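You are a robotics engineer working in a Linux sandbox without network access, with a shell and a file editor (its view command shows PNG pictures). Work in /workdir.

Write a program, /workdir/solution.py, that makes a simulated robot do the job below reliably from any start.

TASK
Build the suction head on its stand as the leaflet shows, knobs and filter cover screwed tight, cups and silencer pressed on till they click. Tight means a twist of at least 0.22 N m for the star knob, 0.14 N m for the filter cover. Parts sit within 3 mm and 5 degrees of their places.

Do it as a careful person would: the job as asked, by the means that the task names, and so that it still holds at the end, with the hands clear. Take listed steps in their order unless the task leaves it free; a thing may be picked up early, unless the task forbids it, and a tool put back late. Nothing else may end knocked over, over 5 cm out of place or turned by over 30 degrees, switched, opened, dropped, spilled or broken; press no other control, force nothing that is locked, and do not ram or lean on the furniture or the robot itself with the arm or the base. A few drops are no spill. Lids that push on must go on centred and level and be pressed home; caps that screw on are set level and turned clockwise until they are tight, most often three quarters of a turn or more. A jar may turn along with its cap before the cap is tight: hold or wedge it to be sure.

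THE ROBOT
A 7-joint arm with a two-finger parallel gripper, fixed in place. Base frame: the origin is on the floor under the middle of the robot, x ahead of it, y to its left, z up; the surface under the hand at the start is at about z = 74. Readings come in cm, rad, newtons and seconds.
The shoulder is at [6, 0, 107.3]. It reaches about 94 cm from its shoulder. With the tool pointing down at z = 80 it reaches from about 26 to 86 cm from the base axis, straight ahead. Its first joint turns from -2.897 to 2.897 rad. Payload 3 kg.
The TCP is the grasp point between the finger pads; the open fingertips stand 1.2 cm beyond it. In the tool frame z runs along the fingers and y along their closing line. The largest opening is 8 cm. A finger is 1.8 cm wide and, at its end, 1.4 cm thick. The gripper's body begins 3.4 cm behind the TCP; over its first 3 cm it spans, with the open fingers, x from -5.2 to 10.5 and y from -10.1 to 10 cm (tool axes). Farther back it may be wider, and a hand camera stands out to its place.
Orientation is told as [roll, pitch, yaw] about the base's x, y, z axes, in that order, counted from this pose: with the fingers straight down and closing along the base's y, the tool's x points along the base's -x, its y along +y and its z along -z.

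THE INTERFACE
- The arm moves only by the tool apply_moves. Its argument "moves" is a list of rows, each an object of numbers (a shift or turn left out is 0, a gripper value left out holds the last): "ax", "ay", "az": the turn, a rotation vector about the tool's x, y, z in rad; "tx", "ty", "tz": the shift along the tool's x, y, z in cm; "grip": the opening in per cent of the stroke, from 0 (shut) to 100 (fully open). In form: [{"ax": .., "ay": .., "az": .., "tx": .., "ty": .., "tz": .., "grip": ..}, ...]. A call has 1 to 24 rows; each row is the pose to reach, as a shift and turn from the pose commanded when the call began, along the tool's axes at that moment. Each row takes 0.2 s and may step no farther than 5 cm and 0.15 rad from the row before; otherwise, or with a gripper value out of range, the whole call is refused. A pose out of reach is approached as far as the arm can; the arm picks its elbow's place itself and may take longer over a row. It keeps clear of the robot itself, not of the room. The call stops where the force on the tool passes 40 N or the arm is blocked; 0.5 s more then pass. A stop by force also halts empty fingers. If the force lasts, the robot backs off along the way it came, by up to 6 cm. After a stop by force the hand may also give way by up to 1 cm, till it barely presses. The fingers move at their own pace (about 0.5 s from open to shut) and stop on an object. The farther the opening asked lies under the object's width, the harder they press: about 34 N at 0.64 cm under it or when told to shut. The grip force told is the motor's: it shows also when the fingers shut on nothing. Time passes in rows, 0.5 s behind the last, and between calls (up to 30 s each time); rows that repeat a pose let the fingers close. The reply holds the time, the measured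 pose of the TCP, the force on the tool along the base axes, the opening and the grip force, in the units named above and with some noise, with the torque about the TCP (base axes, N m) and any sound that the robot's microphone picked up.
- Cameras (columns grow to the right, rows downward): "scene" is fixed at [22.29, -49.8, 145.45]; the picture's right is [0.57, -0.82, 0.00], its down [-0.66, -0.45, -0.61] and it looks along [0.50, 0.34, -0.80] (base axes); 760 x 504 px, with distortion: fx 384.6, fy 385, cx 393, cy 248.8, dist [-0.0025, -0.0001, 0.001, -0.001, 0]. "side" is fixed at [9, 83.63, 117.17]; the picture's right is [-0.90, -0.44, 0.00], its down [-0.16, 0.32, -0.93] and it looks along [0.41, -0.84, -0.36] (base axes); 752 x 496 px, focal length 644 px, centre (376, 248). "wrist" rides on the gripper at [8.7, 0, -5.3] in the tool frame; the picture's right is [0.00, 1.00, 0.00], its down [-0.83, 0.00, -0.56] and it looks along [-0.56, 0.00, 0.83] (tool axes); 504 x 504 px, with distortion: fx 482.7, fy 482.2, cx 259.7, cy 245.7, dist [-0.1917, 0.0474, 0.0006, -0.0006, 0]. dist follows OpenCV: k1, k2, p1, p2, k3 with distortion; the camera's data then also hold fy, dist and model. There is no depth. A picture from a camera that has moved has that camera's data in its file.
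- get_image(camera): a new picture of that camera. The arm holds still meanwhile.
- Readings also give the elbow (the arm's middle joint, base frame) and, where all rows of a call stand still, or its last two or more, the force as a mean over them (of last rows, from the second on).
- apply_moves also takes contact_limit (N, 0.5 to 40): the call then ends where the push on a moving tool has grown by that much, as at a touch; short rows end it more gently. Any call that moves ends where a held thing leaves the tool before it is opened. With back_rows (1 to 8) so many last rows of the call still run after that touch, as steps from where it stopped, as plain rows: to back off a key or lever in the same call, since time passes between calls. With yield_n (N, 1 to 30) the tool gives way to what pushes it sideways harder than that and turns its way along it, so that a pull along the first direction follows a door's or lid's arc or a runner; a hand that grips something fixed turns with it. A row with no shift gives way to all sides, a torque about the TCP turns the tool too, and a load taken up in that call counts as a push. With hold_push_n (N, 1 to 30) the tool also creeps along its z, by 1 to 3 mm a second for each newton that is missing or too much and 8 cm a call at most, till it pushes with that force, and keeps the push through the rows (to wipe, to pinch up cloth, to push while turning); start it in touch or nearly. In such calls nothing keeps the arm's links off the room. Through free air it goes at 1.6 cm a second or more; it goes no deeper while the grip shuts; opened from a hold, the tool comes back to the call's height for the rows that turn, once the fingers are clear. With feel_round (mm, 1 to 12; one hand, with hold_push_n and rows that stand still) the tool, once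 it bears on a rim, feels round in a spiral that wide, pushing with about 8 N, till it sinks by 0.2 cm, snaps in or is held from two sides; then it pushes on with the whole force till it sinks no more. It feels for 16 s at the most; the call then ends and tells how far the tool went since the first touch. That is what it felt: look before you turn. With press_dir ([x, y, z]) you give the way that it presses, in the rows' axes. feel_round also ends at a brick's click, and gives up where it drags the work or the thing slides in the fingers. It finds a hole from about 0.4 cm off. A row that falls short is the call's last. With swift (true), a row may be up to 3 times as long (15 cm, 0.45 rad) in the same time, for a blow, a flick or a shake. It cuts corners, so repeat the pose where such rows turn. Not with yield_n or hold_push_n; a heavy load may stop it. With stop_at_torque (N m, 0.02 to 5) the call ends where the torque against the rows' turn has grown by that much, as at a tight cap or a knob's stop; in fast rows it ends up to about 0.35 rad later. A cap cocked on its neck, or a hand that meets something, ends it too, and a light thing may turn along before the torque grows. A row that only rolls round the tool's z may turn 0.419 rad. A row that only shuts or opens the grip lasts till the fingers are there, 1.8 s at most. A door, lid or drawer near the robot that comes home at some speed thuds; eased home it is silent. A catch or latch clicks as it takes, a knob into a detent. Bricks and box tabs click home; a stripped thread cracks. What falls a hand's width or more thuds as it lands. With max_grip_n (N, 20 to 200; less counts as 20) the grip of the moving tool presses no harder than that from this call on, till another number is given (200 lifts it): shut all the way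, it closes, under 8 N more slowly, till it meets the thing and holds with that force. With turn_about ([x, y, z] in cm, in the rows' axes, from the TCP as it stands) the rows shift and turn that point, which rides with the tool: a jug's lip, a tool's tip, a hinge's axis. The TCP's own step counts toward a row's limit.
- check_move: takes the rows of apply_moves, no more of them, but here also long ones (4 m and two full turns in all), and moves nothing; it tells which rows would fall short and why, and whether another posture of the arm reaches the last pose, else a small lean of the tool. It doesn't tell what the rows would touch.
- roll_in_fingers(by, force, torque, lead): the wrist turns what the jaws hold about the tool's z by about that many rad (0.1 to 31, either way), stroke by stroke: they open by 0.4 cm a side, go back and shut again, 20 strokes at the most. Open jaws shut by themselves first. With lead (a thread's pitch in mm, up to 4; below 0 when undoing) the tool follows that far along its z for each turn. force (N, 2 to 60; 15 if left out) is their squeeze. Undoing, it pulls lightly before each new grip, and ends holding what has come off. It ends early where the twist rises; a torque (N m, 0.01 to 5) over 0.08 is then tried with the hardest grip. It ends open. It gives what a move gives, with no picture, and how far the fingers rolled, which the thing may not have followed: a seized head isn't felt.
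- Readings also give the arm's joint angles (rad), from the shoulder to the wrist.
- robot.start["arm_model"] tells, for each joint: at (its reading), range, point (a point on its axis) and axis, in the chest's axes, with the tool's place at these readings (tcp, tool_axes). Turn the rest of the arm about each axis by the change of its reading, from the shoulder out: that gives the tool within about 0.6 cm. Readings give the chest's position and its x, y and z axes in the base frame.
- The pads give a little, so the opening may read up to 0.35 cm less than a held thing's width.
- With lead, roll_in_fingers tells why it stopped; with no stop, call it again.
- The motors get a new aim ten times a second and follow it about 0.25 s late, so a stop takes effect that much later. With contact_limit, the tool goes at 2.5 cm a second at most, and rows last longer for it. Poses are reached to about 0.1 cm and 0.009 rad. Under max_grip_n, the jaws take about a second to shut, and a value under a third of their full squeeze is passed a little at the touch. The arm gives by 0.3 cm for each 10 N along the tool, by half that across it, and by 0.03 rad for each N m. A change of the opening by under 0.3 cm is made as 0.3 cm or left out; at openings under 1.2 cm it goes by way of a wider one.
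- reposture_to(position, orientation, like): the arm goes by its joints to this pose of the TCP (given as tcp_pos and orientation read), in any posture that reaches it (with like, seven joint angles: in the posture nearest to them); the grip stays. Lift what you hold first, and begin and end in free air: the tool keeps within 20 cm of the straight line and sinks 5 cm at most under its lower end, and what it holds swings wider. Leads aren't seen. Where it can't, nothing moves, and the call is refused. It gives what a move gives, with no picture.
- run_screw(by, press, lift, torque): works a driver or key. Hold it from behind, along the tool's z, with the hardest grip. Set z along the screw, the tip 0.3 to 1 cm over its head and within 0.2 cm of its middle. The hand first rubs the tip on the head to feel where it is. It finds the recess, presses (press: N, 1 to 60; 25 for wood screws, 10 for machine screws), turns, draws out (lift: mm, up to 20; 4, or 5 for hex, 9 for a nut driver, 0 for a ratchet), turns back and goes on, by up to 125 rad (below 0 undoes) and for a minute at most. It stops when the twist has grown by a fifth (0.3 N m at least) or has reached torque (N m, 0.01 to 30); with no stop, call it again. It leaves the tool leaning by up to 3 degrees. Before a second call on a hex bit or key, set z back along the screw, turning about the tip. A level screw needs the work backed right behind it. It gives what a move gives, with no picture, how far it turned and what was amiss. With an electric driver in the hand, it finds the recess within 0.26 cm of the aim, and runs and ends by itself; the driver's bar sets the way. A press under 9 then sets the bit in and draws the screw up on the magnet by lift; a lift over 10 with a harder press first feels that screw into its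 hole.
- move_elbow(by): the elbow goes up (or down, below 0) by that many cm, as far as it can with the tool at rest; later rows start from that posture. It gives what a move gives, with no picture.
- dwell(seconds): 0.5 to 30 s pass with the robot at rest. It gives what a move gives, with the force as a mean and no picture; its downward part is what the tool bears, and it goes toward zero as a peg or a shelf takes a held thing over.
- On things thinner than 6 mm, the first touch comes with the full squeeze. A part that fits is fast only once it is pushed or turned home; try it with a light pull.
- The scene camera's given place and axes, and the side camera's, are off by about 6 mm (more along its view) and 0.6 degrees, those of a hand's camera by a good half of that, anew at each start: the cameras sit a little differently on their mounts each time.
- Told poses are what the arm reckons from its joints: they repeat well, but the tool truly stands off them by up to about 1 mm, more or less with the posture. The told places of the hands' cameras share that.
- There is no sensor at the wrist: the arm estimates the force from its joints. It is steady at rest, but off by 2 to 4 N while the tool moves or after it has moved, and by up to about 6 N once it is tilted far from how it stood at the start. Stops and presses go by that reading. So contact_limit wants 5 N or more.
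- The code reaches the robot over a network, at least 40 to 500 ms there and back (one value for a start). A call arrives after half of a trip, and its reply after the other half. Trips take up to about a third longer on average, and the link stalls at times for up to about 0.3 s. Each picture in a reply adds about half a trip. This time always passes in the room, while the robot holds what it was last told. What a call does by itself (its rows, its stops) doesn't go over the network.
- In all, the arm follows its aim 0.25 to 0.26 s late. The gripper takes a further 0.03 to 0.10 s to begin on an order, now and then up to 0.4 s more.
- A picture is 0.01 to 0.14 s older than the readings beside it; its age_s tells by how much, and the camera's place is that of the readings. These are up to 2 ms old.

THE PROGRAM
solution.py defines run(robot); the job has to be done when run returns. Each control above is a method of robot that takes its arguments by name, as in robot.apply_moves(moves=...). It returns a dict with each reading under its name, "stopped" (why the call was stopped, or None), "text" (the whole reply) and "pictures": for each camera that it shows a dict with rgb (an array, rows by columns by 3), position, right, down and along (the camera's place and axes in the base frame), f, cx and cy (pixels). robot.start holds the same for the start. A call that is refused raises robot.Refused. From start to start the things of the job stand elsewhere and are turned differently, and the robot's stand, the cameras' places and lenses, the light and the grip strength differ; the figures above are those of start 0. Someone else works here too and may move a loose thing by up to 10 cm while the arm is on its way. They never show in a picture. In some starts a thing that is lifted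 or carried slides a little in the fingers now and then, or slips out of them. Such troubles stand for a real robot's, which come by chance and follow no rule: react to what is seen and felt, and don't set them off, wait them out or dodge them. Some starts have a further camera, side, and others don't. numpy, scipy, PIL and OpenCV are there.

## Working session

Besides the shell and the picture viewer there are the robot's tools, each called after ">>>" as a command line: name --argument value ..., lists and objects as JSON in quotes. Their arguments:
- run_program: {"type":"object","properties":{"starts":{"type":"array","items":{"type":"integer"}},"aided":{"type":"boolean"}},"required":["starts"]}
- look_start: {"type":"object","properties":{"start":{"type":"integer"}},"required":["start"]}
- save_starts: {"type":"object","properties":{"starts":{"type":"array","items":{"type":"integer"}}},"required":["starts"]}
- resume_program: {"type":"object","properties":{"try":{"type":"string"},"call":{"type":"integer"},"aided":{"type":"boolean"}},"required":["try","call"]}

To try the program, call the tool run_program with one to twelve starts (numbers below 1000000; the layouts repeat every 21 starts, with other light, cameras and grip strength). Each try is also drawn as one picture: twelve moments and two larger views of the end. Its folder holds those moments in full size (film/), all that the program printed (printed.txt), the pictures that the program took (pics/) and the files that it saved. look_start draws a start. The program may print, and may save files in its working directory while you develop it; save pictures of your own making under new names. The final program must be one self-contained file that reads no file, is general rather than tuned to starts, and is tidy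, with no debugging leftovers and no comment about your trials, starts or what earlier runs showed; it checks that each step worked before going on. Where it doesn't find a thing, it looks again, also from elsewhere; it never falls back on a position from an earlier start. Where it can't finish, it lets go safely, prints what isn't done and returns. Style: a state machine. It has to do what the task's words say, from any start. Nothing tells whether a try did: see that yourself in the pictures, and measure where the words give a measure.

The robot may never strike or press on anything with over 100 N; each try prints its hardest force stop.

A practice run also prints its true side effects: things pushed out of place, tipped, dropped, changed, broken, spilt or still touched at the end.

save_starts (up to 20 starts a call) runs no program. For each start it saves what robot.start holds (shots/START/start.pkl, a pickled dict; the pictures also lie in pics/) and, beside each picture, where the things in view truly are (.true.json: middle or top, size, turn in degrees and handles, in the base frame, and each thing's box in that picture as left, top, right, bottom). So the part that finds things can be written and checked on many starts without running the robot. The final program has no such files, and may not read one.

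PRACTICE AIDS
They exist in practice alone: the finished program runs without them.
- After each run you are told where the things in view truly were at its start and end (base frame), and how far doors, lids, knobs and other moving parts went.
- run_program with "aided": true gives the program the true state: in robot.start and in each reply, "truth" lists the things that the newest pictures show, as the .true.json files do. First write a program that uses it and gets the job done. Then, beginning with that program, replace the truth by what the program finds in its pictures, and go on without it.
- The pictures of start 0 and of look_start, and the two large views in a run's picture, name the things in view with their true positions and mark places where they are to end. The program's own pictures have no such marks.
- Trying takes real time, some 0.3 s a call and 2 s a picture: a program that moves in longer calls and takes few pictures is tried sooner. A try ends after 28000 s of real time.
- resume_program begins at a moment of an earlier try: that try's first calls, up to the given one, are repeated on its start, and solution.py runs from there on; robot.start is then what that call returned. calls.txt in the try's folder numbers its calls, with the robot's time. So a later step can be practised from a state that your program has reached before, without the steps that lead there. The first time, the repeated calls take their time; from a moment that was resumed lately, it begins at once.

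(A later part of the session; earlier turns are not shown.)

```bash
cd /workdir; cat src/g_job.py
```

```text
# ---------------------------------------------------------------- the job

CRUISE = TALLEST + 3.0          # height of the TCP over the table while the room is not known
THREAD_PITCH = 0.125
STROKE = 4.4                    # rad that the wrist turns a threaded part at a time
MOST_SETBACKS = 8               # for one seat
MOST_MOVES = 30


def carried_along(tool, before, after):
    """The tool pose that keeps to a part when that goes from one pose to another, with no needless twist."""
    R = turn_onto(before.pose.axis, after.pose.axis)
    if before.kind is ARM:
        twist = wrap(bearing(after.pose.inv.R @ R @ before.pose.R[:, 0]), np.pi)
        R = turn(-twist * after.pose.axis) @ R
    return tool.turned_about(before.middle, R).shifted(after.middle - before.middle)


class Job:
    """The state machine. Each state does one step, checks it, and returns the next state."""

    def __init__(self, robot):
        self.robot = robot
        self.arm = Arm(robot)
        self.planner = Planner(self.arm)
        self.seats = seats_in_order()
        self.mount, self.white = Pose(), None
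        self.stand = self.bench = self.strategy = None
        self.views = []
        self.move = self.held = self.way_out = self.tool = None
        self.setbacks, self.moves = collections.Counter(), collections.Counter()
        self.surveys = self.tries = self.misses = 0
        self.rescued = False

    def run(self):
        state = self.find_stand
        while state:
            try:
                state = state()
            except Exception as trouble:
                print(f"Setback in {state.__name__}: {trouble}")
                if state == self.give_up:
                    break
                self.setbacks[self.seat] += 1
                state = self.recover if self.setbacks[self.seat] < MOST_SETBACKS else self.give_up
        undone = [seat.kind.name for seat in self.seats if not seat.done]
        print("Not done: " + ", ".join(undone) if undone else "The suction head is built.")

    # ------------------------------------------------------------ means that the states share

    @property
    def seat(self):
        return next((seat for seat in self.seats if not seat.done), None)

    @property
    def loaded(self):
        """Whether the part that was taken is still between the fingers in any way."""
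        return bool(self.held) and self.arm.width > 0.2

    @property
    def holding(self):
        """Whether it is held as it should be."""
        return self.loaded and self.held.kind.fills(self.arm.width)

    def room(self):
        return self.bench.room() if self.bench else Room(TABLE_HEIGHT)

    def picture(self):
        picture = self.robot.get_image(camera="wrist")["pictures"]["wrist"]
        return View(picture, self.mount, self.white, Thing(fingers(round(self.arm.width, 1)), self.arm.pose))

    def travel(self, goal, opening=None):
        """Goes to goal through free air, and sets the fingers on the way."""
        way = self.planner.route(self.room(), goal, max(self.arm.width, opening or 0.0), self.held)
        if way is None:
            raise Setback("there is no clear way")
        self.way_out = None
        arrived = self.arm.follow(way, opening)
        if self.held and not self.holding:
            raise Setback(f"the {self.held.kind.name} has slipped out")
        if not arrived:
            raise Setback(f"the arm fell short ({self.arm.stopped})")

    def look(self, target, distance, swing=0.0, lean=0.3, lowest=CRUISE):
        """Adds a view of target; swing turns the camera off the direction from the robot's shoulder."""
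        room, yaw = self.room(), bearing(target - self.planner.kinematics.shoulder) + swing
        goal = self.planner.viewpoint(room, target, distance, yaw, lean, room.level + lowest)
        if goal and self.planner.route(room, goal, FULL_OPENING):
            self.travel(goal, FULL_OPENING)
            self.views.append(self.picture())

    def rise(self):
        self.arm.shift(UP * max(0.0, TABLE_HEIGHT + CRUISE - self.arm.pose.p[2]))

    def withdraw(self):
        if self.way_out:
            self.arm.line(Pose(self.arm.aim.R, self.way_out.p), 1.5)
        self.way_out = None

    def let_go(self):
        self.arm.grip(loose_opening(self.held.kind))
        self.held = None

    def blockers(self, *left_out):
        return [thing for thing in [self.stand, *self.bench.fitted, *self.bench.loose] if thing not in left_out]

    def seen_at(self, seat, height, views):
        """How much the views look like a seat's part at that height, however it is turned."""
        part, shifts = self.bench.seated(seat, height), flat(lattice(0.15, 0.05))
        views, blockers = best_views(views, part.middle, 4), self.blockers(seat.part, self.bench.carrier(seat))
        yaws = np.arange(0.0, seat.kind.period, 0.12) if seat.kind is KNOB else [0.0]
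        return max(slid(part.at(part.pose @ Pose(turn_z(yaw))), views, shifts, blockers)[0] for yaw in yaws)

    def sighted(self, seat, views):
        """The same for the part at any stage of being fastened."""
        return max(self.seen_at(seat, height, views) for height in {seat.rest, seat.home})

    def accept(self, seat, views):
        """Notes that a seat's part has come to rest in it."""
        part = self.bench.seated(seat, seat.rest)
        seat.part = relocated(part, best_views(views, part.middle, 4), 0.3)[1] if seat.kind is ARM else part
        seat.done = not seat.fastened

    def over_seat(self, seat, height, opening):
        """The clearest tool pose that points straight down at that height over a seat."""
        top, room = self.bench.seated(seat, height).pose.p, self.room()
        tools = [Pose(tool_axes(bearing(self.stand.pose.R[:, 0]) + yaw), top) for yaw in np.arange(12) * np.pi / 6]
        options = [(self.planner.awkwardness(tool), [(tool.back(0.5), opening, None)], tool) for tool in tools]
        for slack in (0.0, 0.25):
            for tool in self.planner.workable(room, options, slack):
                return tool
        raise Setback(f"the hand can't get at the {seat.kind.name}")

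    # ------------------------------------------------------------ states: finding things

    def find_stand(self):
        self.rise()
        cameras = [name for name in self.robot.start["pictures"] if name != "wrist"]
        guesses = [stand_guess(View(self.robot.get_image(camera=name)["pictures"][name])) for name in cameras]
        spots = [pose.p for score, pose in sorted(guesses, key=first, reverse=True) if score > 0.3]
        spots += [reach * heading(angle) + TABLE_HEIGHT * UP
                  for reach in (58, 42, 72) for angle in (0.7, 0.3, -0.1, 1.1, -0.5, -0.9)]
        for spot in spots:
            self.views = []
            self.look(spot + 5.0 * UP, 36.0)
            for score, pose in map(stand_guess, self.views):
                if score > 0.36:
                    self.stand = Thing(STAND, pose)
                    return self.survey
        raise Setback("the stand is nowhere to be seen")

    def survey(self):
        """Looks the table over from above, a little differently each time."""
        self.views, shift = [], 4.0 * np.sin(2.4 * self.surveys)
        for row, x in enumerate((-13.0, 3.0, 19.0)):
            for y in np.linspace(-48.0, 48.0, 6)[::(-1) ** row]:
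                self.look(self.stand.pose([x + 0.5 * shift, y + shift, 0.0]), 40.0, swing=0.12 * shift)
        self.surveys += 1
        if len(self.views) < 6:
            raise Setback("the table can't be looked over")
        if self.bench is None:
            self.adjust(0.4)
            self.bench = Bench(self.stand, self.views, self.seats)
        return self.circle_stand

    def adjust(self, height_spread):
        near = [view for view in self.views if view.shows(self.stand.pose([[0.0, 0.0, BEAM_TOP]]))[0]]
        if len(near) < 2:
            raise Setback("too few views show the stand")
        self.stand, self.mount = calibrate(self.stand, near, height_spread)
        self.white = table_colour(self.stand, near)
        for view in self.views:
            view.pose, view.photo = view.told @ self.mount, Photo(view.photo.rgb, self.white)

    def circle_stand(self):
        facing = bearing(self.stand.pose.R[:, 0]) - bearing(self.stand.pose.p - self.planner.kinematics.shoulder)
        looks = ((0, 5, -1.2, 0.45), (-3, 3, 0.0, -0.2), (0, 5, 1.2, 0.15), (0, 5, 2.2, 0.6), (3, 3, np.pi, -0.1))
        for x, z, swing, lean in looks:
            self.look(self.stand.pose([x, 0.0, z]), 28.0, facing + swing, lean, lowest=16.0)
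        return self.study if self.strategy else self.touch_stand

    def touch_stand(self):
        """Feels how high the beam is, which pins down the camera's place on the hand as well."""
        self.adjust(0.4)
        tools = [Pose(self.stand.pose.R @ tool_axes(yaw), self.stand.pose([0.0, 5.6, BEAM_TOP + FINGERTIP]))
                 for yaw in (np.pi / 2, -np.pi / 2)]
        tool = min(tools, key=self.planner.awkwardness)
        self.travel(tool.back(5.0), 0.0)
        self.way_out = self.arm.aim
        if self.arm.creep(tool, UP, (2.5, 1.0, -1.0), 6.0, slow=0.06):
            raise Setback("the beam is not where it seemed to be")
        self.stand = self.stand.shifted(UP * (self.arm.pose.p[2] - tool.p[2]))
        self.withdraw()
        self.adjust(0.01)
        self.bench = Bench(self.stand, self.views, self.seats)
        self.strategy = Strategy(self.planner, self.bench)
        return self.study

    def study(self):
        """Finds the parts in the views, with a closer look at those that are in doubt."""
        seat = self.seat
        sighted = self.sighted(seat, self.views) if seat and self.moves[seat] else 0.0
        if seat and sighted < 0.2:
            seat.part, seat.turned = None, 0.0
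        self.bench.study(self.views)
        doubts = self.bench.doubts[:8]
        for spot, swing in itertools.product(sorted(doubts, key=bearing), (-0.8, 0.8)):
            self.look(spot, 22.0, swing, lean=0.1, lowest=10.0)
        if doubts:
            self.bench.study(self.views)
        if sighted > LEAST_LIKENESS and not seat.part and self.bench.lacks(seat.kind):
            self.accept(seat, self.views)
        self.views, self.rescued = [], False
        return self.choose

    # ------------------------------------------------------------ states: moving a part

    def choose(self):
        seat = self.seat
        if seat is None:
            return self.inspect
        self.moves[seat] += 1
        if self.moves[seat] > MOST_MOVES:
            return self.give_up
        self.planner.whim = 0.6 * self.setbacks[seat] + 0.3 * max(0, self.moves[seat] - 4)
        if seat.part:
            return self.screw if seat.twist else self.press
        self.move = None if self.rescued else self.strategy.rescue()
        self.rescued = self.move is None
        self.move = self.move or self.strategy.toward(seat)
        if self.move is None:
            raise Setback(f"no {seat.kind.name} is in sight and within reach")
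        return self.approach

    def approach(self):
        """Comes close to the part and looks whether it is still there."""
        grip = self.move.grip
        self.travel(grip.standoff, grip.opening)
        view, blockers = self.picture(), self.blockers(self.move.part)
        if view.shows(grip.part.edges(view.pose.p)[0], blockers).mean() > 0.35:
            score, part = relocated(grip.part, [view], 0.7, blockers)
            if score < LEAST_LIKENESS:
                raise Setback(f"the {part.kind.name} is not where it was")
            self.move.grip = replace(grip, part=part, tool=carried_along(grip.tool, grip.part, part))
        return self.reach_in

    def reach_in(self):
        grip = self.move.grip
        self.way_out = grip.standoff
        self.arm.line(self.way_out)
        self.arm.creep(grip.tool, grip.out, (3.5, 1.5, 0.0), 7.0)
        if gap(self.arm.pose, grip.tool) > 0.5:
            raise Setback(f"the fingers met something on the way to the {grip.part.kind.name}")
        return self.drag if isinstance(grip, Drag) else self.grasp

    def drag(self):
        """Bears lightly on a part and draws it along the table."""
        arm = self.arm
        bearing_down = dict(hold_push_n=5.0, press_dir=list(-UP @ arm.aim.R))
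        if arm.follow([arm.aim] * 8, **bearing_down):
            arm.shift(self.move.grip.pull, 0.35, **bearing_down)
        stuck = arm.stopped
        arm.shift(0.5 * UP)
        self.way_out = arm.aim.shifted(STANDOFF * self.move.grip.out)
        if stuck:
            raise Setback(f"the {self.move.part.kind.name} has stuck")
        self.withdraw()
        return self.survey

    def grasp(self):
        grip = self.move.grip
        self.arm.grip(0.0)
        self.held = centred(grip.part.placed(self.arm.pose.inv))
        if not self.holding:
            self.held = None
            self.arm.grip(grip.opening)
            raise Setback(f"the fingers did not get the {grip.part.kind.name} right")
        self.bench.loose.remove(self.move.part)
        self.arm.shift(0.15 * UP)
        self.withdraw()
        if not self.holding:
            raise Setback(f"the {self.held.kind.name} has slipped out")
        return self.carry if self.move.seat else self.park

    def look_at_load(self, view):
        """Finds out how the part sits in the fingers by now."""
        score, self.held = in_hand(self.held, self.arm.pose, view)
        if score < 0.1:
            raise Setback(f"the {self.held.kind.name} sits badly in the fingers")

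    def park(self):
        """Sets the held part down on the table."""
        move = self.move
        spot = move.grip.held.placed(move.down).middle * [1, 1, 0] + self.bench.level * UP
        tool = setting_down(self.held, move.down.R, spot)
        self.travel(tool.shifted(HOVER * UP))
        self.arm.creep(tool, UP, (1.2, -0.4), 5.0)
        if not self.holding:
            raise Setback(f"the {self.held.kind.name} has slipped out")
        part = settled(self.held.placed(self.arm.pose), move.tilt, self.bench.level)
        self.let_go()
        self.way_out = self.arm.aim.back(STANDOFF)
        self.withdraw()
        view = self.picture()
        score, part = relocated(part, [view], 2.5)
        if score < LEAST_LIKENESS:
            raise Setback(f"the {part.kind.name} did not stay as it was set down")
        self.bench.loose.append(part if move.tilt % 180 else right_way_round(part, [view]))
        return self.choose

    def carry(self):
        seat = self.move.seat
        rise = seat.entry - seat.rest + HOVER
        tool = self.planner.fitting(self.room(), self.held, self.bench.seated(seat, seat.rest).pose, rise)
        if tool is None:
            raise Setback(f"the {seat.kind.name} can't be fitted as it is held")
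        self.travel(tool.shifted(rise * UP))
        self.tries = self.misses = 0
        return self.align

    def align(self):
        """Brings the held part right over its seat by a picture of both; after a miss it aims a little aside."""
        seat, view = self.move.seat, self.picture()
        self.look_at_load(view)
        load = self.held.placed(self.arm.pose)
        carrier = self.bench.carrier(seat)
        loose = carrier.shape is ARM.shape
        carrier = fit(carrier, [view], [0.1, 0.1, 0.005, 1e-4, 1e-4, 0.04 if loose else 1e-4],
                      (10, 5, 3, 2) if loose else (5, 3, 2), self.blockers(carrier) + [load])
        if seat.carrier:
            seat.carrier.part = carrier
        aside = 0.05 * self.misses * heading(2.4 * self.misses)
        target = Part(seat.kind, carrier.pose @ Pose(p=aside + [seat.x, seat.y, seat.rest]))
        self.tool = carried_along(self.arm.pose, load, target)
        self.way_out = self.tool.shifted((seat.entry - seat.rest + HOVER) * UP)
        self.tries += 1
        if self.tries > 8 or abs(lean_on(self.held)) > MOST_FITTING_LEAN + 0.15:
            raise Setback(f"the {seat.kind.name} does not go on as it is held")
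        far = gap(self.arm.pose, self.way_out) > 1.0
        self.arm.line(self.way_out, 1.5)
        return self.align if far else self.insert

    def insert(self):
        """Lowers the part into its seat. A cross arm that meets something swivels in the grip, so it is looked at."""
        seat, arm = self.move.seat, self.arm
        depth, target = seat.entry - seat.rest, self.tool(self.held.pose.p)

        def height():
            return (arm.pose(self.held.pose.p) - target)[2]

        arm.heard, allowed = "", 0.45 if seat.kind is ARM else min(0.5 * depth, 0.3)
        arm.creep(self.tool, UP, (depth + 1.5, depth + 0.8, depth + 0.25, -0.2), 6.0, self.held.pose.p)
        if self.holding and seat.kind is ARM:
            self.look_at_load(self.picture())
        elif self.holding and height() > allowed:
            arm.follow([arm.aim] * 3, hold_push_n=8.0, feel_round=4.0, press_dir=list(-UP @ arm.aim.R))
            if height() > allowed:
                arm.shift(-height() * UP, 0.15, contact_limit=8.0)
        if not self.holding:
            raise Setback(f"the {seat.kind.name} has slipped out")
        if height() > allowed:
            self.misses += 1
            self.withdraw()
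            return self.align
        return self.release

    def release(self):
        """Lets go of the part and looks whether it sits in its place."""
        seat = self.move.seat
        self.let_go()
        self.withdraw()
        views = [self.picture()]
        if self.seen_at(seat, seat.rest, views) < 0.3:
            raise Setback(f"the {seat.kind.name} is not in its place")
        self.accept(seat, views)
        if seat.clicks and "snap" in self.arm.heard:
            self.finish(seat)
        return self.choose

    # ------------------------------------------------------------ states: fastening

    def finish(self, seat):
        seat.part, seat.done = self.bench.seated(seat, seat.home), True

    def screw(self):
        """Turns a part clockwise until two strokes have found it tight; a second go begins by loosening it."""
        seat, arm = self.seat, self.arm
        opening = loose_opening(seat.kind)
        top = self.bench.seated(seat, seat.rest).pose([0.0, 0.0, seat.kind.hold + 0.2])
        start = Pose(tool_axes(bearing(top - self.planner.kinematics.shoulder) + 3.05), top)
        self.travel(start.back(4.5), opening)
        self.way_out, idle, tight = arm.aim, [], 0
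        for loosen in [seat.turned > 0] + [False] * 24:
            tool = start.back(-min(seat.turned * THREAD_PITCH / (2 * np.pi), seat.rest - seat.home))
            idle.append(arm.moment[2])
            arm.aim = arm.pose
            if not arm.line(tool, 0.5, contact_limit=8.0):
                raise Setback(f"the fingers met something at the {seat.kind.name}")
            idle.append(arm.moment[2])
            if loosen:
                arm.roll(tool, 0.0, STROKE)
                arm.grip(0.0)
                arm.roll(tool, STROKE, 0.0)
            arm.grip(0.0)
            if not seat.kind.fills(arm.width):
                arm.grip(opening)
                raise Setback(f"the {seat.kind.name} is not in its place")
            free = arm.roll(tool, 0.0, STROKE, 0.2, hold_push_n=4.0, stop_at_torque=seat.twist + 0.1)
            tight = 0 if free else tight + self.tighten(np.mean(idle) + seat.twist)
            arm.grip(opening)
            idle.append(arm.moment[2])
            stroke = (bearing(tool.R[:, 1]) - bearing(arm.pose.R[:, 1]) + 0.5) % (2 * np.pi) - 0.5
            seat.turned += stroke - STROKE * loosen
            if tight == 2:
                return self.check_screw
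            arm.roll(tool, stroke, 0.0)
        raise Setback(f"the {seat.kind.name} does not get tight")

    def tighten(self, reading):
        """Turns on in small steps; tells whether the torque has grown well past that reading."""
        twists, most = [], -np.inf
        while len(twists) < 16 and most < reading + 0.22:
            self.arm.follow([self.arm.aim @ Pose(turn_z(0.035))] * 2)
            twists.append(self.arm.moment[2])
            most = max(most, np.mean(twists[-4:])) if len(twists) >= 4 else most
        return most > reading + 0.12

    def check_screw(self):
        """Makes sure that the part has gone down its thread, rather than jammed on it."""
        seat = self.seat
        self.withdraw()
        if seat.turned / (2 * np.pi) < 0.7 * (seat.rest - seat.home) / THREAD_PITCH:
            views = [self.picture()]
            if self.seen_at(seat, seat.home, views) < self.seen_at(seat, seat.rest, views):
                raise Setback(f"the {seat.kind.name} has jammed")
        self.finish(seat)
        return self.choose

    def press(self):
        """Presses a part on with the shut fingertips until it clicks, or is felt to be home already."""
        seat = self.seat
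        tool = self.over_seat(seat, seat.rest + seat.kind.shape.corners[:, 2].max() + FINGERTIP, 0.0)
        self.travel(tool.back(2.5), 0.0)
        self.way_out, self.arm.heard = self.arm.aim, ""
        for force in (24.0, 33.0):
            if "snap" not in self.arm.heard:
                self.arm.line(tool.back(0.8), 0.5)
                self.arm.creep(tool, UP, (0.4, -2.0), force)
        depth = (tool.p - self.arm.pose.p)[2]
        self.withdraw()
        if "snap" not in self.arm.heard and not 0.08 < depth < 0.6:
            raise Setback(f"the {seat.kind.name} did not click")
        self.finish(seat)
        return self.choose

    # ------------------------------------------------------------ states: ending and starting over

    def inspect(self):
        """Looks whether the parts that hold all the others are still in their places."""
        self.views = []
        for swing in (-1.0, 0.0, 1.0):
            self.look(self.stand.pose([0.0, 0.0, 11.0]), 32.0, swing, lean=0.0, lowest=24.0)
        for seat in self.seats:
            if seat.fastened and self.views and self.seen_at(seat, seat.home, self.views) < 0.2:
                seat.done = False
                raise Setback(f"the {seat.kind.name} is no longer in its place")
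        return None

    def recover(self):
        """Backs away, puts back what it holds, and has a fresh look."""
        self.withdraw()
        if self.held:
            self.arm.grip(0.0)
        self.unwind()
        if self.loaded:
            self.put_back()
        self.held = None
        return self.survey if self.stand else self.find_stand

    def unwind(self):
        """Rises and takes an easy posture, if the arm has come into another one."""
        if np.abs(self.planner.postures([self.arm.pose])[0] - self.arm.joints).max() > 1.2:
            self.rise()
            yaw = bearing(self.arm.pose.p)
            home = Pose(tool_axes(yaw), 50.0 * heading(yaw) + (TABLE_HEIGHT + CRUISE + 10.0) * UP)
            self.arm.reposture(home, self.planner.postures([home])[0][0])

    def put_back(self):
        """Sets the held part down where it was taken."""
        grip = self.move.grip
        self.travel(grip.standoff)
        self.way_out = self.arm.aim
        self.arm.creep(grip.tool, grip.out, (3.5, 1.5, 0.0), 5.0)
        self.let_go()
        self.withdraw()

    def give_up(self):
        """Leaves the hand empty and clear of everything."""
        self.withdraw()
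        if self.loaded:
            try:
                self.put_back()
            except Setback:
                self.way_out = self.arm.aim
                self.arm.shift((self.bench.level - self.arm.aim.p[2]) * UP, 0.5, contact_limit=5.0)
                self.let_go()
                self.withdraw()
        return None


def run(robot):
    Job(robot).run()
```

```bash
cd /workdir; cat tmp/P.py; echo ------; cat tmp/y5.py; echo ------; cat tmp/y6.py; echo -----; cat tmp/y9.py; echo ----; cat tmp/y8.py; echo; cat tmp/ed.py
```

```text
"""offline views from a run's pics"""
import sys,json,glob,re,os
sys.path.insert(0,'/workdir/tmp')
import H
from H import *
from PIL import Image
CAM=Pose(np.stack([[0,1,0],unit([-0.83,0,-0.56]),SIGHT_LINE],1),LENS)
def pic(run,n):
    f='/workdir/runs/%s/pics/%03d_wrist'%(run,n)
    d=json.load(open(f+'.json')); d['rgb']=np.array(Image.open(f+'.png').convert('RGB')); return d
def nums(run): return sorted(int(os.path.basename(f).split('_')[0]) for f in glob.glob('/workdir/runs/%s/pics/*_wrist.png'%run))
def view(run,n,mount=Pose(),white=None,width=8.0):
    p=pic(run,n); v=View(p); tool=v.told@CAM.inv
    v=View(p,mount,white,Thing(fingers(width),tool)); v.n=n; v.tool=tool; return v
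def listing(run,a=0,b=9999):
    for n in nums(run):
        if a<=n<=b:
            d=json.load(open('/workdir/runs/%s/pics/%03d_wrist.json'%(run,n))); print(n,'%.0f'%d['position'][2],end=' | ')
    print()
def first_bench(run,upto):
    ns=[n for n in nums(run) if 0<n<=upto]
    g=view(run,ns[0]); score,pose=stand_guess(g); assert score>0.36
    views=[view(run,n) for n in ns[1:]]; stand=Thing(STAND,pose)
    for spread in (0.4,0.4,0.01):
        near=[v for v in views if v.shows(stand.pose([[0,0,BEAM_TOP]]))[0]]
        if spread<.1: stand=stand.shifted(UP*(74.0-stand.pose.p[2]))
        stand,mount=calibrate(stand,near,spread); white=table_colour(stand,near)
        for v in views: v.pose,v.photo=v.told@mount,Photo(v.photo.rgb,white)
    return Bench(stand,views,seats_in_order()),views,mount,white
def draw(v,things,name=None,zoom=1):
    im=cv2.resize(v.photo.rgb,None,fx=zoom,fy=zoom,interpolation=cv2.INTER_CUBIC)
    for t in things:
        for u in v.pixels(t.edges(v.pose.p)[0]): cv2.circle(im,tuple(int(round(c)) for c in (u+.5)*zoom-.5),0 if zoom<2 else 1,(255,0,255),-1)
    if name: Image.fromarray(im).save(name)
    return im
def crops(views,point,things,name,half=60,zoom=3):
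    rows=[]
    for th in ([],things):
        row=[]
        for v in views:
            im=draw(v,th,None,zoom); u=(v.pixels(np.array(point,float))*zoom).astype(int); h=half*zoom
            im=cv2.copyMakeBorder(im,h,h,h,h,0); u=np.clip(u,0,504*zoom-1); c=im[u[1]:u[1]+2*h,u[0]:u[0]+2*h].copy()
            cv2.putText(c,str(getattr(v,'n','')),(4,16),0,.6,(255,255,0),2); row.append(c)
        rows.append(np.hstack(row))
    Image.fromarray(np.vstack(rows)).save(name)
class _A: pass
def planner(s):
    import pickle
    a=_A(); a.robot=_A(); a.robot.start=pickle.load(open('/workdir/shots/%d/start.pkl'%(s%21),'rb')); pl=Planner(a)
    def at(p): a.aim=p; a.joints=pl.postures([p])[0][0]
    pl.at=at; at(Pose(tool_axes(0),[45,0,107])); return pl
def say(m,b):
    if m is None: return print('NO MOVE')
    print('>>',H._show(m.part),'to','seat' if m.seat else 'DRAG %s'%m.grip.pull if isinstance(m.grip,Drag) else 'table %d'%m.tilt,'yaw/lean',np.array(yaw_and_lean(m.grip.tool.R)),'open',m.grip.opening,'slant %.2f'%m.grip.slant,'at',b.stand.pose.inv(m.part.middle),'tool',m.grip.tool.p,flush=True)
def spy_scores(b,names,top=7):
    f=Bench.candidates
    def g(self,kind,*a):
        r=f(self,kind,*a)
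        if kind.name in names:
            for s,p in r[:top]: print('   %.2f'%s,H._show(p),b.stand.pose.inv(p.middle))
        return r
    Bench.candidates=g
def mark(b,n):
    for s in b.seats[:n]: s.part=b.seated(s,s.home); s.done=True
import pickle
def all_runs():
    seen={}
    for d in sorted(glob.glob('/workdir/runs/*_start*')):
        run=os.path.basename(d); s=int(run.split('start')[1]); ns=nums(run)
        if len(ns)<26 or run<'015' or not os.path.exists(d+'/pics/002_scene.png') and not os.path.exists(d+'/pics/001_scene.png'): continue
        z=[json.load(open('%s/pics/%03d_wrist.json'%(d,n)))['position'][2] for n in ns[:25]]
        if sum(x>109 for x in z[1:21])>=17: seen[s]=run
    return seen
def first_groups(run):
    ns=[n for n in nums(run) if n>0]; gaps=np.diff(ns); cut=[i+1 for i,g in enumerate(gaps) if g>5]
    return ns[:cut[0]],ns[cut[0]:cut[1]-1] if len(cut)>1 else []
def scene(run):
    f='/workdir/data/s_%s.pk'%run; a,c=first_groups(run)
    if not os.path.exists(f):
        b,views,mount,white=first_bench(run,a[-1]); H._dump((b.stand,b.table,b.leaflet,mount,white),f)
    b=Bench.__new__(Bench); b.stand,b.table,b.leaflet,mount,white=H._load(f)
    b.seats=seats_in_order(); b.level=b.stand.pose.p[2]; b.plan=Plan(b.stand.pose); b.trays,b.loose,b.doubts,b.clutter=[],[],[],np.zeros((0,3))
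    return b,[view(run,n,mount,white) for n in a[1:]],[view(run,n,mount,white) for n in c]
KINDS={k.name:k for k in (ARM, CUP, SILENCER, EJECTOR, COLLAR, COVER, KNOB, FILTER, SPRING)}
def layout(s):
    loose=pickle.load(open('/workdir/data/c%d.pkl'%(s%21 or 21),'rb'))[-1]
    return [Part(KINDS[n],Pose(R,p)) for n,R,p in loose]
------
import sys,time; sys.path.insert(0,'/workdir/tmp')
from P import *
R=all_runs(); want=list(map(int,sys.argv[3:])) or list(R)
runs=[(s,R[s]) for s in want][int(sys.argv[1])::2]
got=[]
f=Bench.candidates
def g(self,kind,*a):
    r=f(self,kind,*a); got.extend(r); return r
Bench.candidates=g
os.makedirs('/workdir/tmp/y5_'+sys.argv[2],exist_ok=True)
for s,run in runs:
    b,views,close=scene(run); t=time.process_time()
    got.clear(); b.study(views+close); H._dump((run,list(got),b.loose,b.doubts,time.process_time()-t),'/workdir/tmp/y5_%s/%d.pk'%(sys.argv[2],s))
------
import sys; sys.path.insert(0,'/workdir/tmp')
from P import *
D={int(os.path.basename(f)[:-3]):H._load(f) for f in glob.glob('/workdir/tmp/y5_%s/*.pk'%sys.argv[1])}
T='/workdir/data/layouts.pk'
if not os.path.exists(T):
    L={}
    for l in range(21):
        pool=layout(l)+[p for s in D if s%21==l for p in D[s][2]]; keep=[]
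        n=lambda p:sum(q.kind is p.kind and np.linalg.norm(q.middle-p.middle)<.5 for q in pool)
        want=[s.kind for s in seats_in_order()]
        for p in sorted(pool,key=n,reverse=True):
            if p.kind in want and not any(np.linalg.norm(q.middle-p.middle)<1 for q in keep): keep.append(p); want.remove(p.kind)
        L[l]=keep; print(l,len(keep),[(H._show(p),n(p)) for p in keep if n(p)<2])
    H._dump(L,T)
L=H._load(T); tr=collections.defaultdict(list); fa=collections.defaultdict(list); wrong=[]
for s,(run,got,loose,doubts,t) in sorted(D.items()):
    lay=L[s%21]
    same=lambda p,q:p.kind is q.kind and np.linalg.norm(p.middle-q.middle)<.6
    for q in lay:
        c=[(sc,p) for sc,p in got if same(p,q)]; sc,p=max(c,key=first) if c else (0,q)
        tr[q.kind.name,'stand' if q.standing else 'lying'].append((round(sc,2),s))
        if not any(same(p,q) and abs(p.tilt-q.tilt)<.3 for p in loose): wrong.append((s,'missed',H._show(q),round(sc,2)))
    for p in loose:
        if not any(same(p,q) for q in lay): wrong.append((s,'phantom',H._show(p)))
    for sc,p in got:
        if not any(overlap(p,q) for q in lay): fa[p.kind.name,'stand' if p.standing else 'lying'].append((round(sc,2),s))
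F=lambda l:' '.join('%.2f/%d'%x for x in l)
for k in sorted(set(tr)|set(fa)): print('%-20s'%' '.join(k),'n=%d med %.2f'%(len(tr[k]),np.median([x[0] for x in tr[k]] or [0])),'low:',F(sorted(tr[k])[:5]),' || false:',F(sorted(fa[k])[::-1][:5]))
for w in wrong: print(*w)
print('cpu',np.mean([d[4] for d in D.values()]),'doubts',np.mean([len(d[3]) for d in D.values()]))
-----
import sys,time; sys.path.insert(0,'/workdir/tmp')
from P import *
print(sorted((int(np.max([pic(r,n)['rgb'].max() for n in first_groups(r)[0][-8:]])),s) for s,r in all_runs().items())[:12])
run='028_start101'; b,views,close=scene(run); mount=views[0].told.inv@views[0].pose; white=views[0].photo.white
views=[view(run,n,mount,white) for n in nums(run) if 160<=n<=233]; b.study(views)
pl=planner(101); S=Strategy(pl,b)
for whim in (0,0.6,1.2):
    pl.whim=whim; m=S.rescue(); say(m,b); room=S.room_without(m.part); print('down',m.down.p,yaw_and_lean(m.down.R))
    pl.at(m.grip.standoff); print('q',pl.arm.joints, 'goal',pl.postures([m.down]))
    w=pl.route(room,m.down.shifted(HOVER*UP),m.part.kind.width,m.grip.held); print(w and len(w))
    if not w: H._dump((b,m),'tmp/r101.pk')
----
import sys; sys.path.insert(0,'/workdir/tmp')
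from P import *
D={int(os.path.basename(f)[:-3]):H._load(f) for f in glob.glob('/workdir/tmp/y5_a/*.pk')}
L=H._load('/workdir/data/layouts.pk')
def stripes(part,v,pitch,hand=1):
    eye=part.pose.inv(v.pose.p); a=bearing(eye)+np.linspace(-.8,.8,9)[:,None]; h=np.arange(0.25,2.4,0.05)[None]
    P=part.pose(np.stack(np.broadcast_arrays(.67*np.cos(a),.67*np.sin(a),h),-1)); 
    I=np.sqrt(sample(v.photo.hsv()[2],v.pixels(P))); I=I-I.mean(1,keepdims=True)
    A=(I*np.exp(-1j*(2*np.pi*h/pitch-hand*a))).mean()
    return A*2**.5/(I.std()+.005)
for s in sorted(D):
    for q in L[s%21]:
        if q.kind is SPRING and not q.standing:
            b,views,close=scene(D[s][0]); around=[v.without([Thing(Shape(*STAND.solids[1:]), b.stand.pose)]) for v in views+close]
            vs=best_views(around,q.middle,4); sc,p=max((polished(slid(q.at(q.pose.turned_about(q.middle,turn_z(a))),vs,flat(lattice(.4,.08)))[1],vs) for a in np.arange(0,np.pi,.15)),key=first)
            print(s,'%.2f'%sc,p.middle,'yaw %.2f vs %.2f'%(bearing(p.pose.axis)%np.pi,bearing(q.pose.axis)%np.pi))
            ps=np.arange(.3,.5,.01)
            for v in vs:
                pts,t=p.edges(v.pose.p); m=v.shows(pts); uv,n=v.outline(pts[m],t[m]); ag=v.agreement(uv,n); w=np.linalg.norm(np.cross(t[m],unit(pts[m]-v.pose.p)),axis=1)
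                c=[[abs(stripes(p,v,x,hd)) for x in ps] for hd in (1,-1)]; z=stripes(p,v,.39)
                print('    d%.0f seen %.2f V0 %.2f V1 %.2f V2 %.2f V3 %.2f tint %s | pitch %.2f coh %.2f left %.2f | %.2f phase %.1f'%(np.linalg.norm(v.pose.p-p.middle),m.mean(),ag.mean(),ag@w/w.sum(),ag@w**3/(w**3).sum(),ag[w>.8].mean(),evidence(p,[v])[1:,0],ps[np.argmax(c[0])],max(c[0]),max(c[1]),abs(z),np.angle(z)))

def sub(f,a,b):
    f='/workdir/src/'+f+'.py'; s=open(f).read(); assert s.count(a)==1,(f,a,s.count(a)); open(f,'w').write(s.replace(a,b))
def cut(f,a,b,new):
    f='/workdir/src/'+f+'.py'; s=open(f).read(); assert s.count(a)==1,(f,a,s.count(a)); i=s.index(a); j=s.index(b,i+1) if b else len(s); open(f,'w').write(s[:i]+new+s[j:])
```

```bash
cd /workdir; cat dev/harness.py; cat tmp/R.sh tmp/L.sh; ls runs | tr '\n' ' '; df -h /workdir | tail -1
```

```text
# ---- development harness (never part of the final program)
import time as _time, pickle as _pickle, os as _os, sys as _sys, resource as _res, traceback as _tb
cv2.setNumThreads(1)
np.set_printoptions(precision=2, suppress=True, linewidth=200)
_CFG = dict(resume=None, stop_after=None, most=None)
#CFG#
_G = globals()
_STATIC = {}
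for _n in ('STAND', 'LEAFLET', 'EJECTOR', 'FILTER', 'SILENCER', 'COVER', 'ARM', 'KNOB', 'SPRING', 'COLLAR', 'CUP'):
    _STATIC[_n] = _G[_n]
    if hasattr(_G[_n], 'shape'): _STATIC[_n + '.shape'] = _G[_n].shape
_STATIC.update(T0=TRAYS[0], T1=TRAYS[1])
for _n in ('Pose', 'Thing', 'Part', 'Seat', 'Bench', 'Plan', 'Move', 'Grip', 'Drag', 'View', 'Photo'): _STATIC['c' + _n] = _G[_n]
_IDS = {id(v): k for k, v in _STATIC.items()}
class _P(_pickle.Pickler):
    def persistent_id(self, o): return _IDS.get(id(o))
class _U(_pickle.Unpickler):
    def persistent_load(self, k): return _STATIC[k]
def _dump(o, f):
    with open(f, 'wb') as h: _P(h, 2).dump(o)
def _load(f):
    return _U(open(f, 'rb')).load()
_S = dict(calls=0, clock=0.0, truth=[], log=None, n=0, pic=None)
def _log(*a):
    if _S['log']: print('%4d %6.1f' % (_S['calls'], _S['clock']), *a, file=_S['log'], flush=True)
class _Robot:
    def __init__(self, r): self.r = r; self.start = r.start; self.Refused = r.Refused
    def __getattr__(self, name):
        f = getattr(self.r, name)
        def call(**k):
            _S['calls'] += 1
            rep = f(**k); _S['clock'] = rep.get('clock', _S['clock'])
            if 'truth' in rep: _S['truth'] = rep['truth']
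            if name == 'get_image': _S['pic'] = rep['pictures'].get('wrist')
            else:
                opts = {a: b for a, b in k.items() if a not in ('moves', 'press_dir')}
                heard = [l for l in rep['text'].splitlines() if l.startswith('heard')]
                _log('      .', name[:5], len(k.get('moves', ())), opts or '', np.array(rep['tcp_pos']), 'F', np.array(rep['ft_force']).round(0), 'Mz %.2f w %.2f g %.0f' % (rep['moment'][2], rep['width'], rep['finger_force']), 'q', np.array(rep['joint angles']).round(1), (rep['stopped'] or '').split(';')[0].replace('stopped in ', ''), *heard)
                if 'feel_round' in k: _log('      . feel', rep['text'].split('elbow')[-1].replace('\n', ' | ')[-300:])
            return rep
        return call
def _near(part):
    T = [t for t in _S['truth'] if part.kind.name.split()[-1] in t['name']]
    if not T: return ''
    t = min(T, key=lambda t: np.linalg.norm(part.middle - t['centre']))
    return 'true-est %s tilt %s' % (np.array(t['centre']) - part.middle, t.get('tilt'))
def _show(p): return '%s %s t%.0f' % (p.kind.name, p.middle, np.degrees(angle_between(p.pose.axis, UP)))
def _spy(name, after):
    f = _G[name]
    def g(*a, **k):
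        r = f(*a, **k); after(r, *a, **k); return r
    _G[name] = g
def _keep(tag, *o):
    if _S['log']: _dump((o, _S['truth']), '%s_%04d.pk' % (tag, _S['calls']))
def _a1(r, part, views, *a):
    _log('    relocated %.2f' % r[0], _show(r[1]), 'moved', r[1].middle - part.middle, _near(r[1])); _keep('rel', part, views, *a)
def _a2(r, held, tool, view):
    _log('    in_hand %.2f' % r[0], r[1].kind.name, 'foot', r[1].pose.p, 'change', r[1].pose.p - held.pose.p, rotvec_of(r[1].pose.R @ held.pose.R.T), _near(r[1].placed(tool))); _keep('hand', held, tool, view)
_spy('relocated', _a1); _spy('in_hand', _a2)
_spy('calibrate', lambda r, *a: _log('    calibrate', len(a[1]), r[0].pose.p, 'mount', r[1].p, rotvec_of(r[1].R) * 1000))
_spy('stand_guess', lambda r, *a: _log('    guess %.2f' % r[0], r[1].p))
_seen = Job.seen_at
def _seen2(self, seat, h, view):
    r = _seen(self, seat, h, view); _log('    seen_at', seat.kind.name, h, '%.2f' % r); _keep('seen', self.bench.seated(seat, h), view if len(view) < 2 else None); return r
Job.seen_at = _seen2
_study = Bench.study
def _study2(self, views):
    t = _time.process_time(); _keep('study', self, views) if _CFG.get('keep_study', True) else 0; _study(self, views)
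    _log('    study %d views %.0fs trays %d doubts %d' % (len(views), _time.process_time() - t, len(self.trays), len(self.doubts)), len(self.loose), 'of', sum(not s.part for s in self.seats), '; '.join(_show(p) for p in self.loose if p.tilt > .1))
Bench.study = _study2
_FIELDS = [k for k in ('seats mount white stand bench move held way_out tool surveys setbacks tries rescued').split()]
def _wrap(name):
    f = getattr(Job, name)
    def g(self):
        if name == 'choose':
            _dump({k: v for k, v in vars(self).items() if k not in ('robot', 'arm', 'planner', 'strategy', 'views', 'find_stand')}, 'state_%04d.pk' % _S['calls'])
            if _CFG['stop_after'] is not None and sum(s.done for s in self.seats) >= _CFG['stop_after']: return None
        _log(name.upper(), 'cpu %.0f mem %d' % (_time.process_time(), _res.getrusage(0).ru_maxrss / 1000) if name == 'choose' else '')
        try: r = f(self)
        except Exception as e:
            _log('!!!', name, repr(e), '' if isinstance(e, Setback) else _tb.format_exc()); raise
        if name == 'choose' and r == self.approach:
            m = self.move; _log('  >>', _show(m.part), 'to', 'seat' if m.seat else 'DRAG %s' % m.grip.pull if isinstance(m.grip, Drag) else 'table %d' % m.tilt, 'yaw/lean', np.array(yaw_and_lean(m.grip.tool.R)), 'open', m.grip.opening, 'slant %.2f skew %.2f' % (m.grip.slant, m.grip.part.pose.axis @ m.grip.tool.R[:, 1]), 'at', self.stand.pose.inv(m.part.middle))
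        if name == 'align':
            s = self.move.seat; _log('    target', self.tool(self.held.pose.p), 'vs stand', self.stand.pose.inv(self.tool(self.held.pose.p)))
        if name == 'insert' and r == self.release: _log('    foot-target', self.arm.pose(self.held.pose.p) - self.tool(self.held.pose.p))
        return r
    g.__name__ = name; setattr(Job, name, g)
for _n, _f in list(vars(Job).items()):
    if callable(_f) and _f.__code__.co_argcount == 1 and not _f.__code__.co_flags & 4 and _n not in ('run', 'room', 'picture', 'withdraw', 'let_go', 'put_back', 'rise', 'unwind'): _wrap(_n)
def run(robot):
    global MOST_SETBACKS
    _S['log'] = open('log.txt', 'w'); job = Job(_Robot(robot))
    if _CFG['most']: MOST_SETBACKS = _CFG['most']
    if _CFG['resume']:
        f = _CFG['resume']; vars(job).update(_load(f)); job.strategy = Strategy(job.planner, job.bench); _S['calls'] = int(f[-7:-3]); job.find_stand = job.choose
    job.run(); _log('END', sum(s.done for s in job.seats), 'setbacks', sum(job.setbacks.values()), 'turned', [round(s.turned, 1) for s in job.seats if s.twist])
#!/bin/bash
for d in /workdir/runs/$1_*; do echo "== $(basename $d) $(tail -1 $d/log.txt | sed 's/  */ /g') feel $(grep -c 'feel_round' $d/log.txt) $(grep CHOOSE $d/log.txt | tail -1 | sed 's/.*cpu/cpu/')"; grep -E '!!!' $d/log.txt | sed 's/  */ /g' | cut -c1-150; done
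#!/bin/bash
# L.sh run from to : compact log
awk -v a=$2 -v b=$3 '$1>=a && $1<=b' /workdir/runs/$1/log.txt | sed 's/      \. apply//; s/hold_push_n/hp/; s/stop_at_torque/st/; s/contact_limit/cl/; s/the force on the tool changed by as much as was asked/TOUCH/; s/the torque grew by the amount asked/TORQUE/' | { if [ -z "$4" ]; then sed 's/ q \[[^]]*\]//'; else cat; fi; } | sed 's/  */ /g' | cut -d' ' -f1,2,4- | cut -c1-220
003_start0 004_start0 005_start0 006_start0 007_start0 008_start0 009_start0 010_start0 011_start0 012_start1 012_start2 012_start3 012_start4 013_start10 013_start11 013_start12 013_start13 013_start14 013_start15 013_start16 013_start5 013_start6 013_start7 013_start8 013_start9 014_start17 014_start18 014_start19 014_start20 014_start21 015_start0 015_start12 016_start0 017_start1 017_start13 017_start15 017_start4 017_start5 017_start9 018_start10 018_start13 018_start4 018_start5 018_start7 018_start9 019_start11 019_start18 019_start20 019_start3 019_start4 019_start8 020_start11 020_start18 021_start14 021_start16 021_start18 021_start2 021_start3 021_start6 022_start6 023_start6 024_start10 024_start13 024_start14 024_start17 024_start19 024_start9 025_start14 026_start22 026_start27 026_start29 026_start32 026_start35 026_start36 026_start41 027_start42 027_start45 027_start46 027_start47 027_start49 027_start54 027_start58 027_start60 028_start100 028_start101 028_start102 028_start103 028_start104 028_start105 029_start105 030_start105 /dev/vda        252G   13G   69G  16% /
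```

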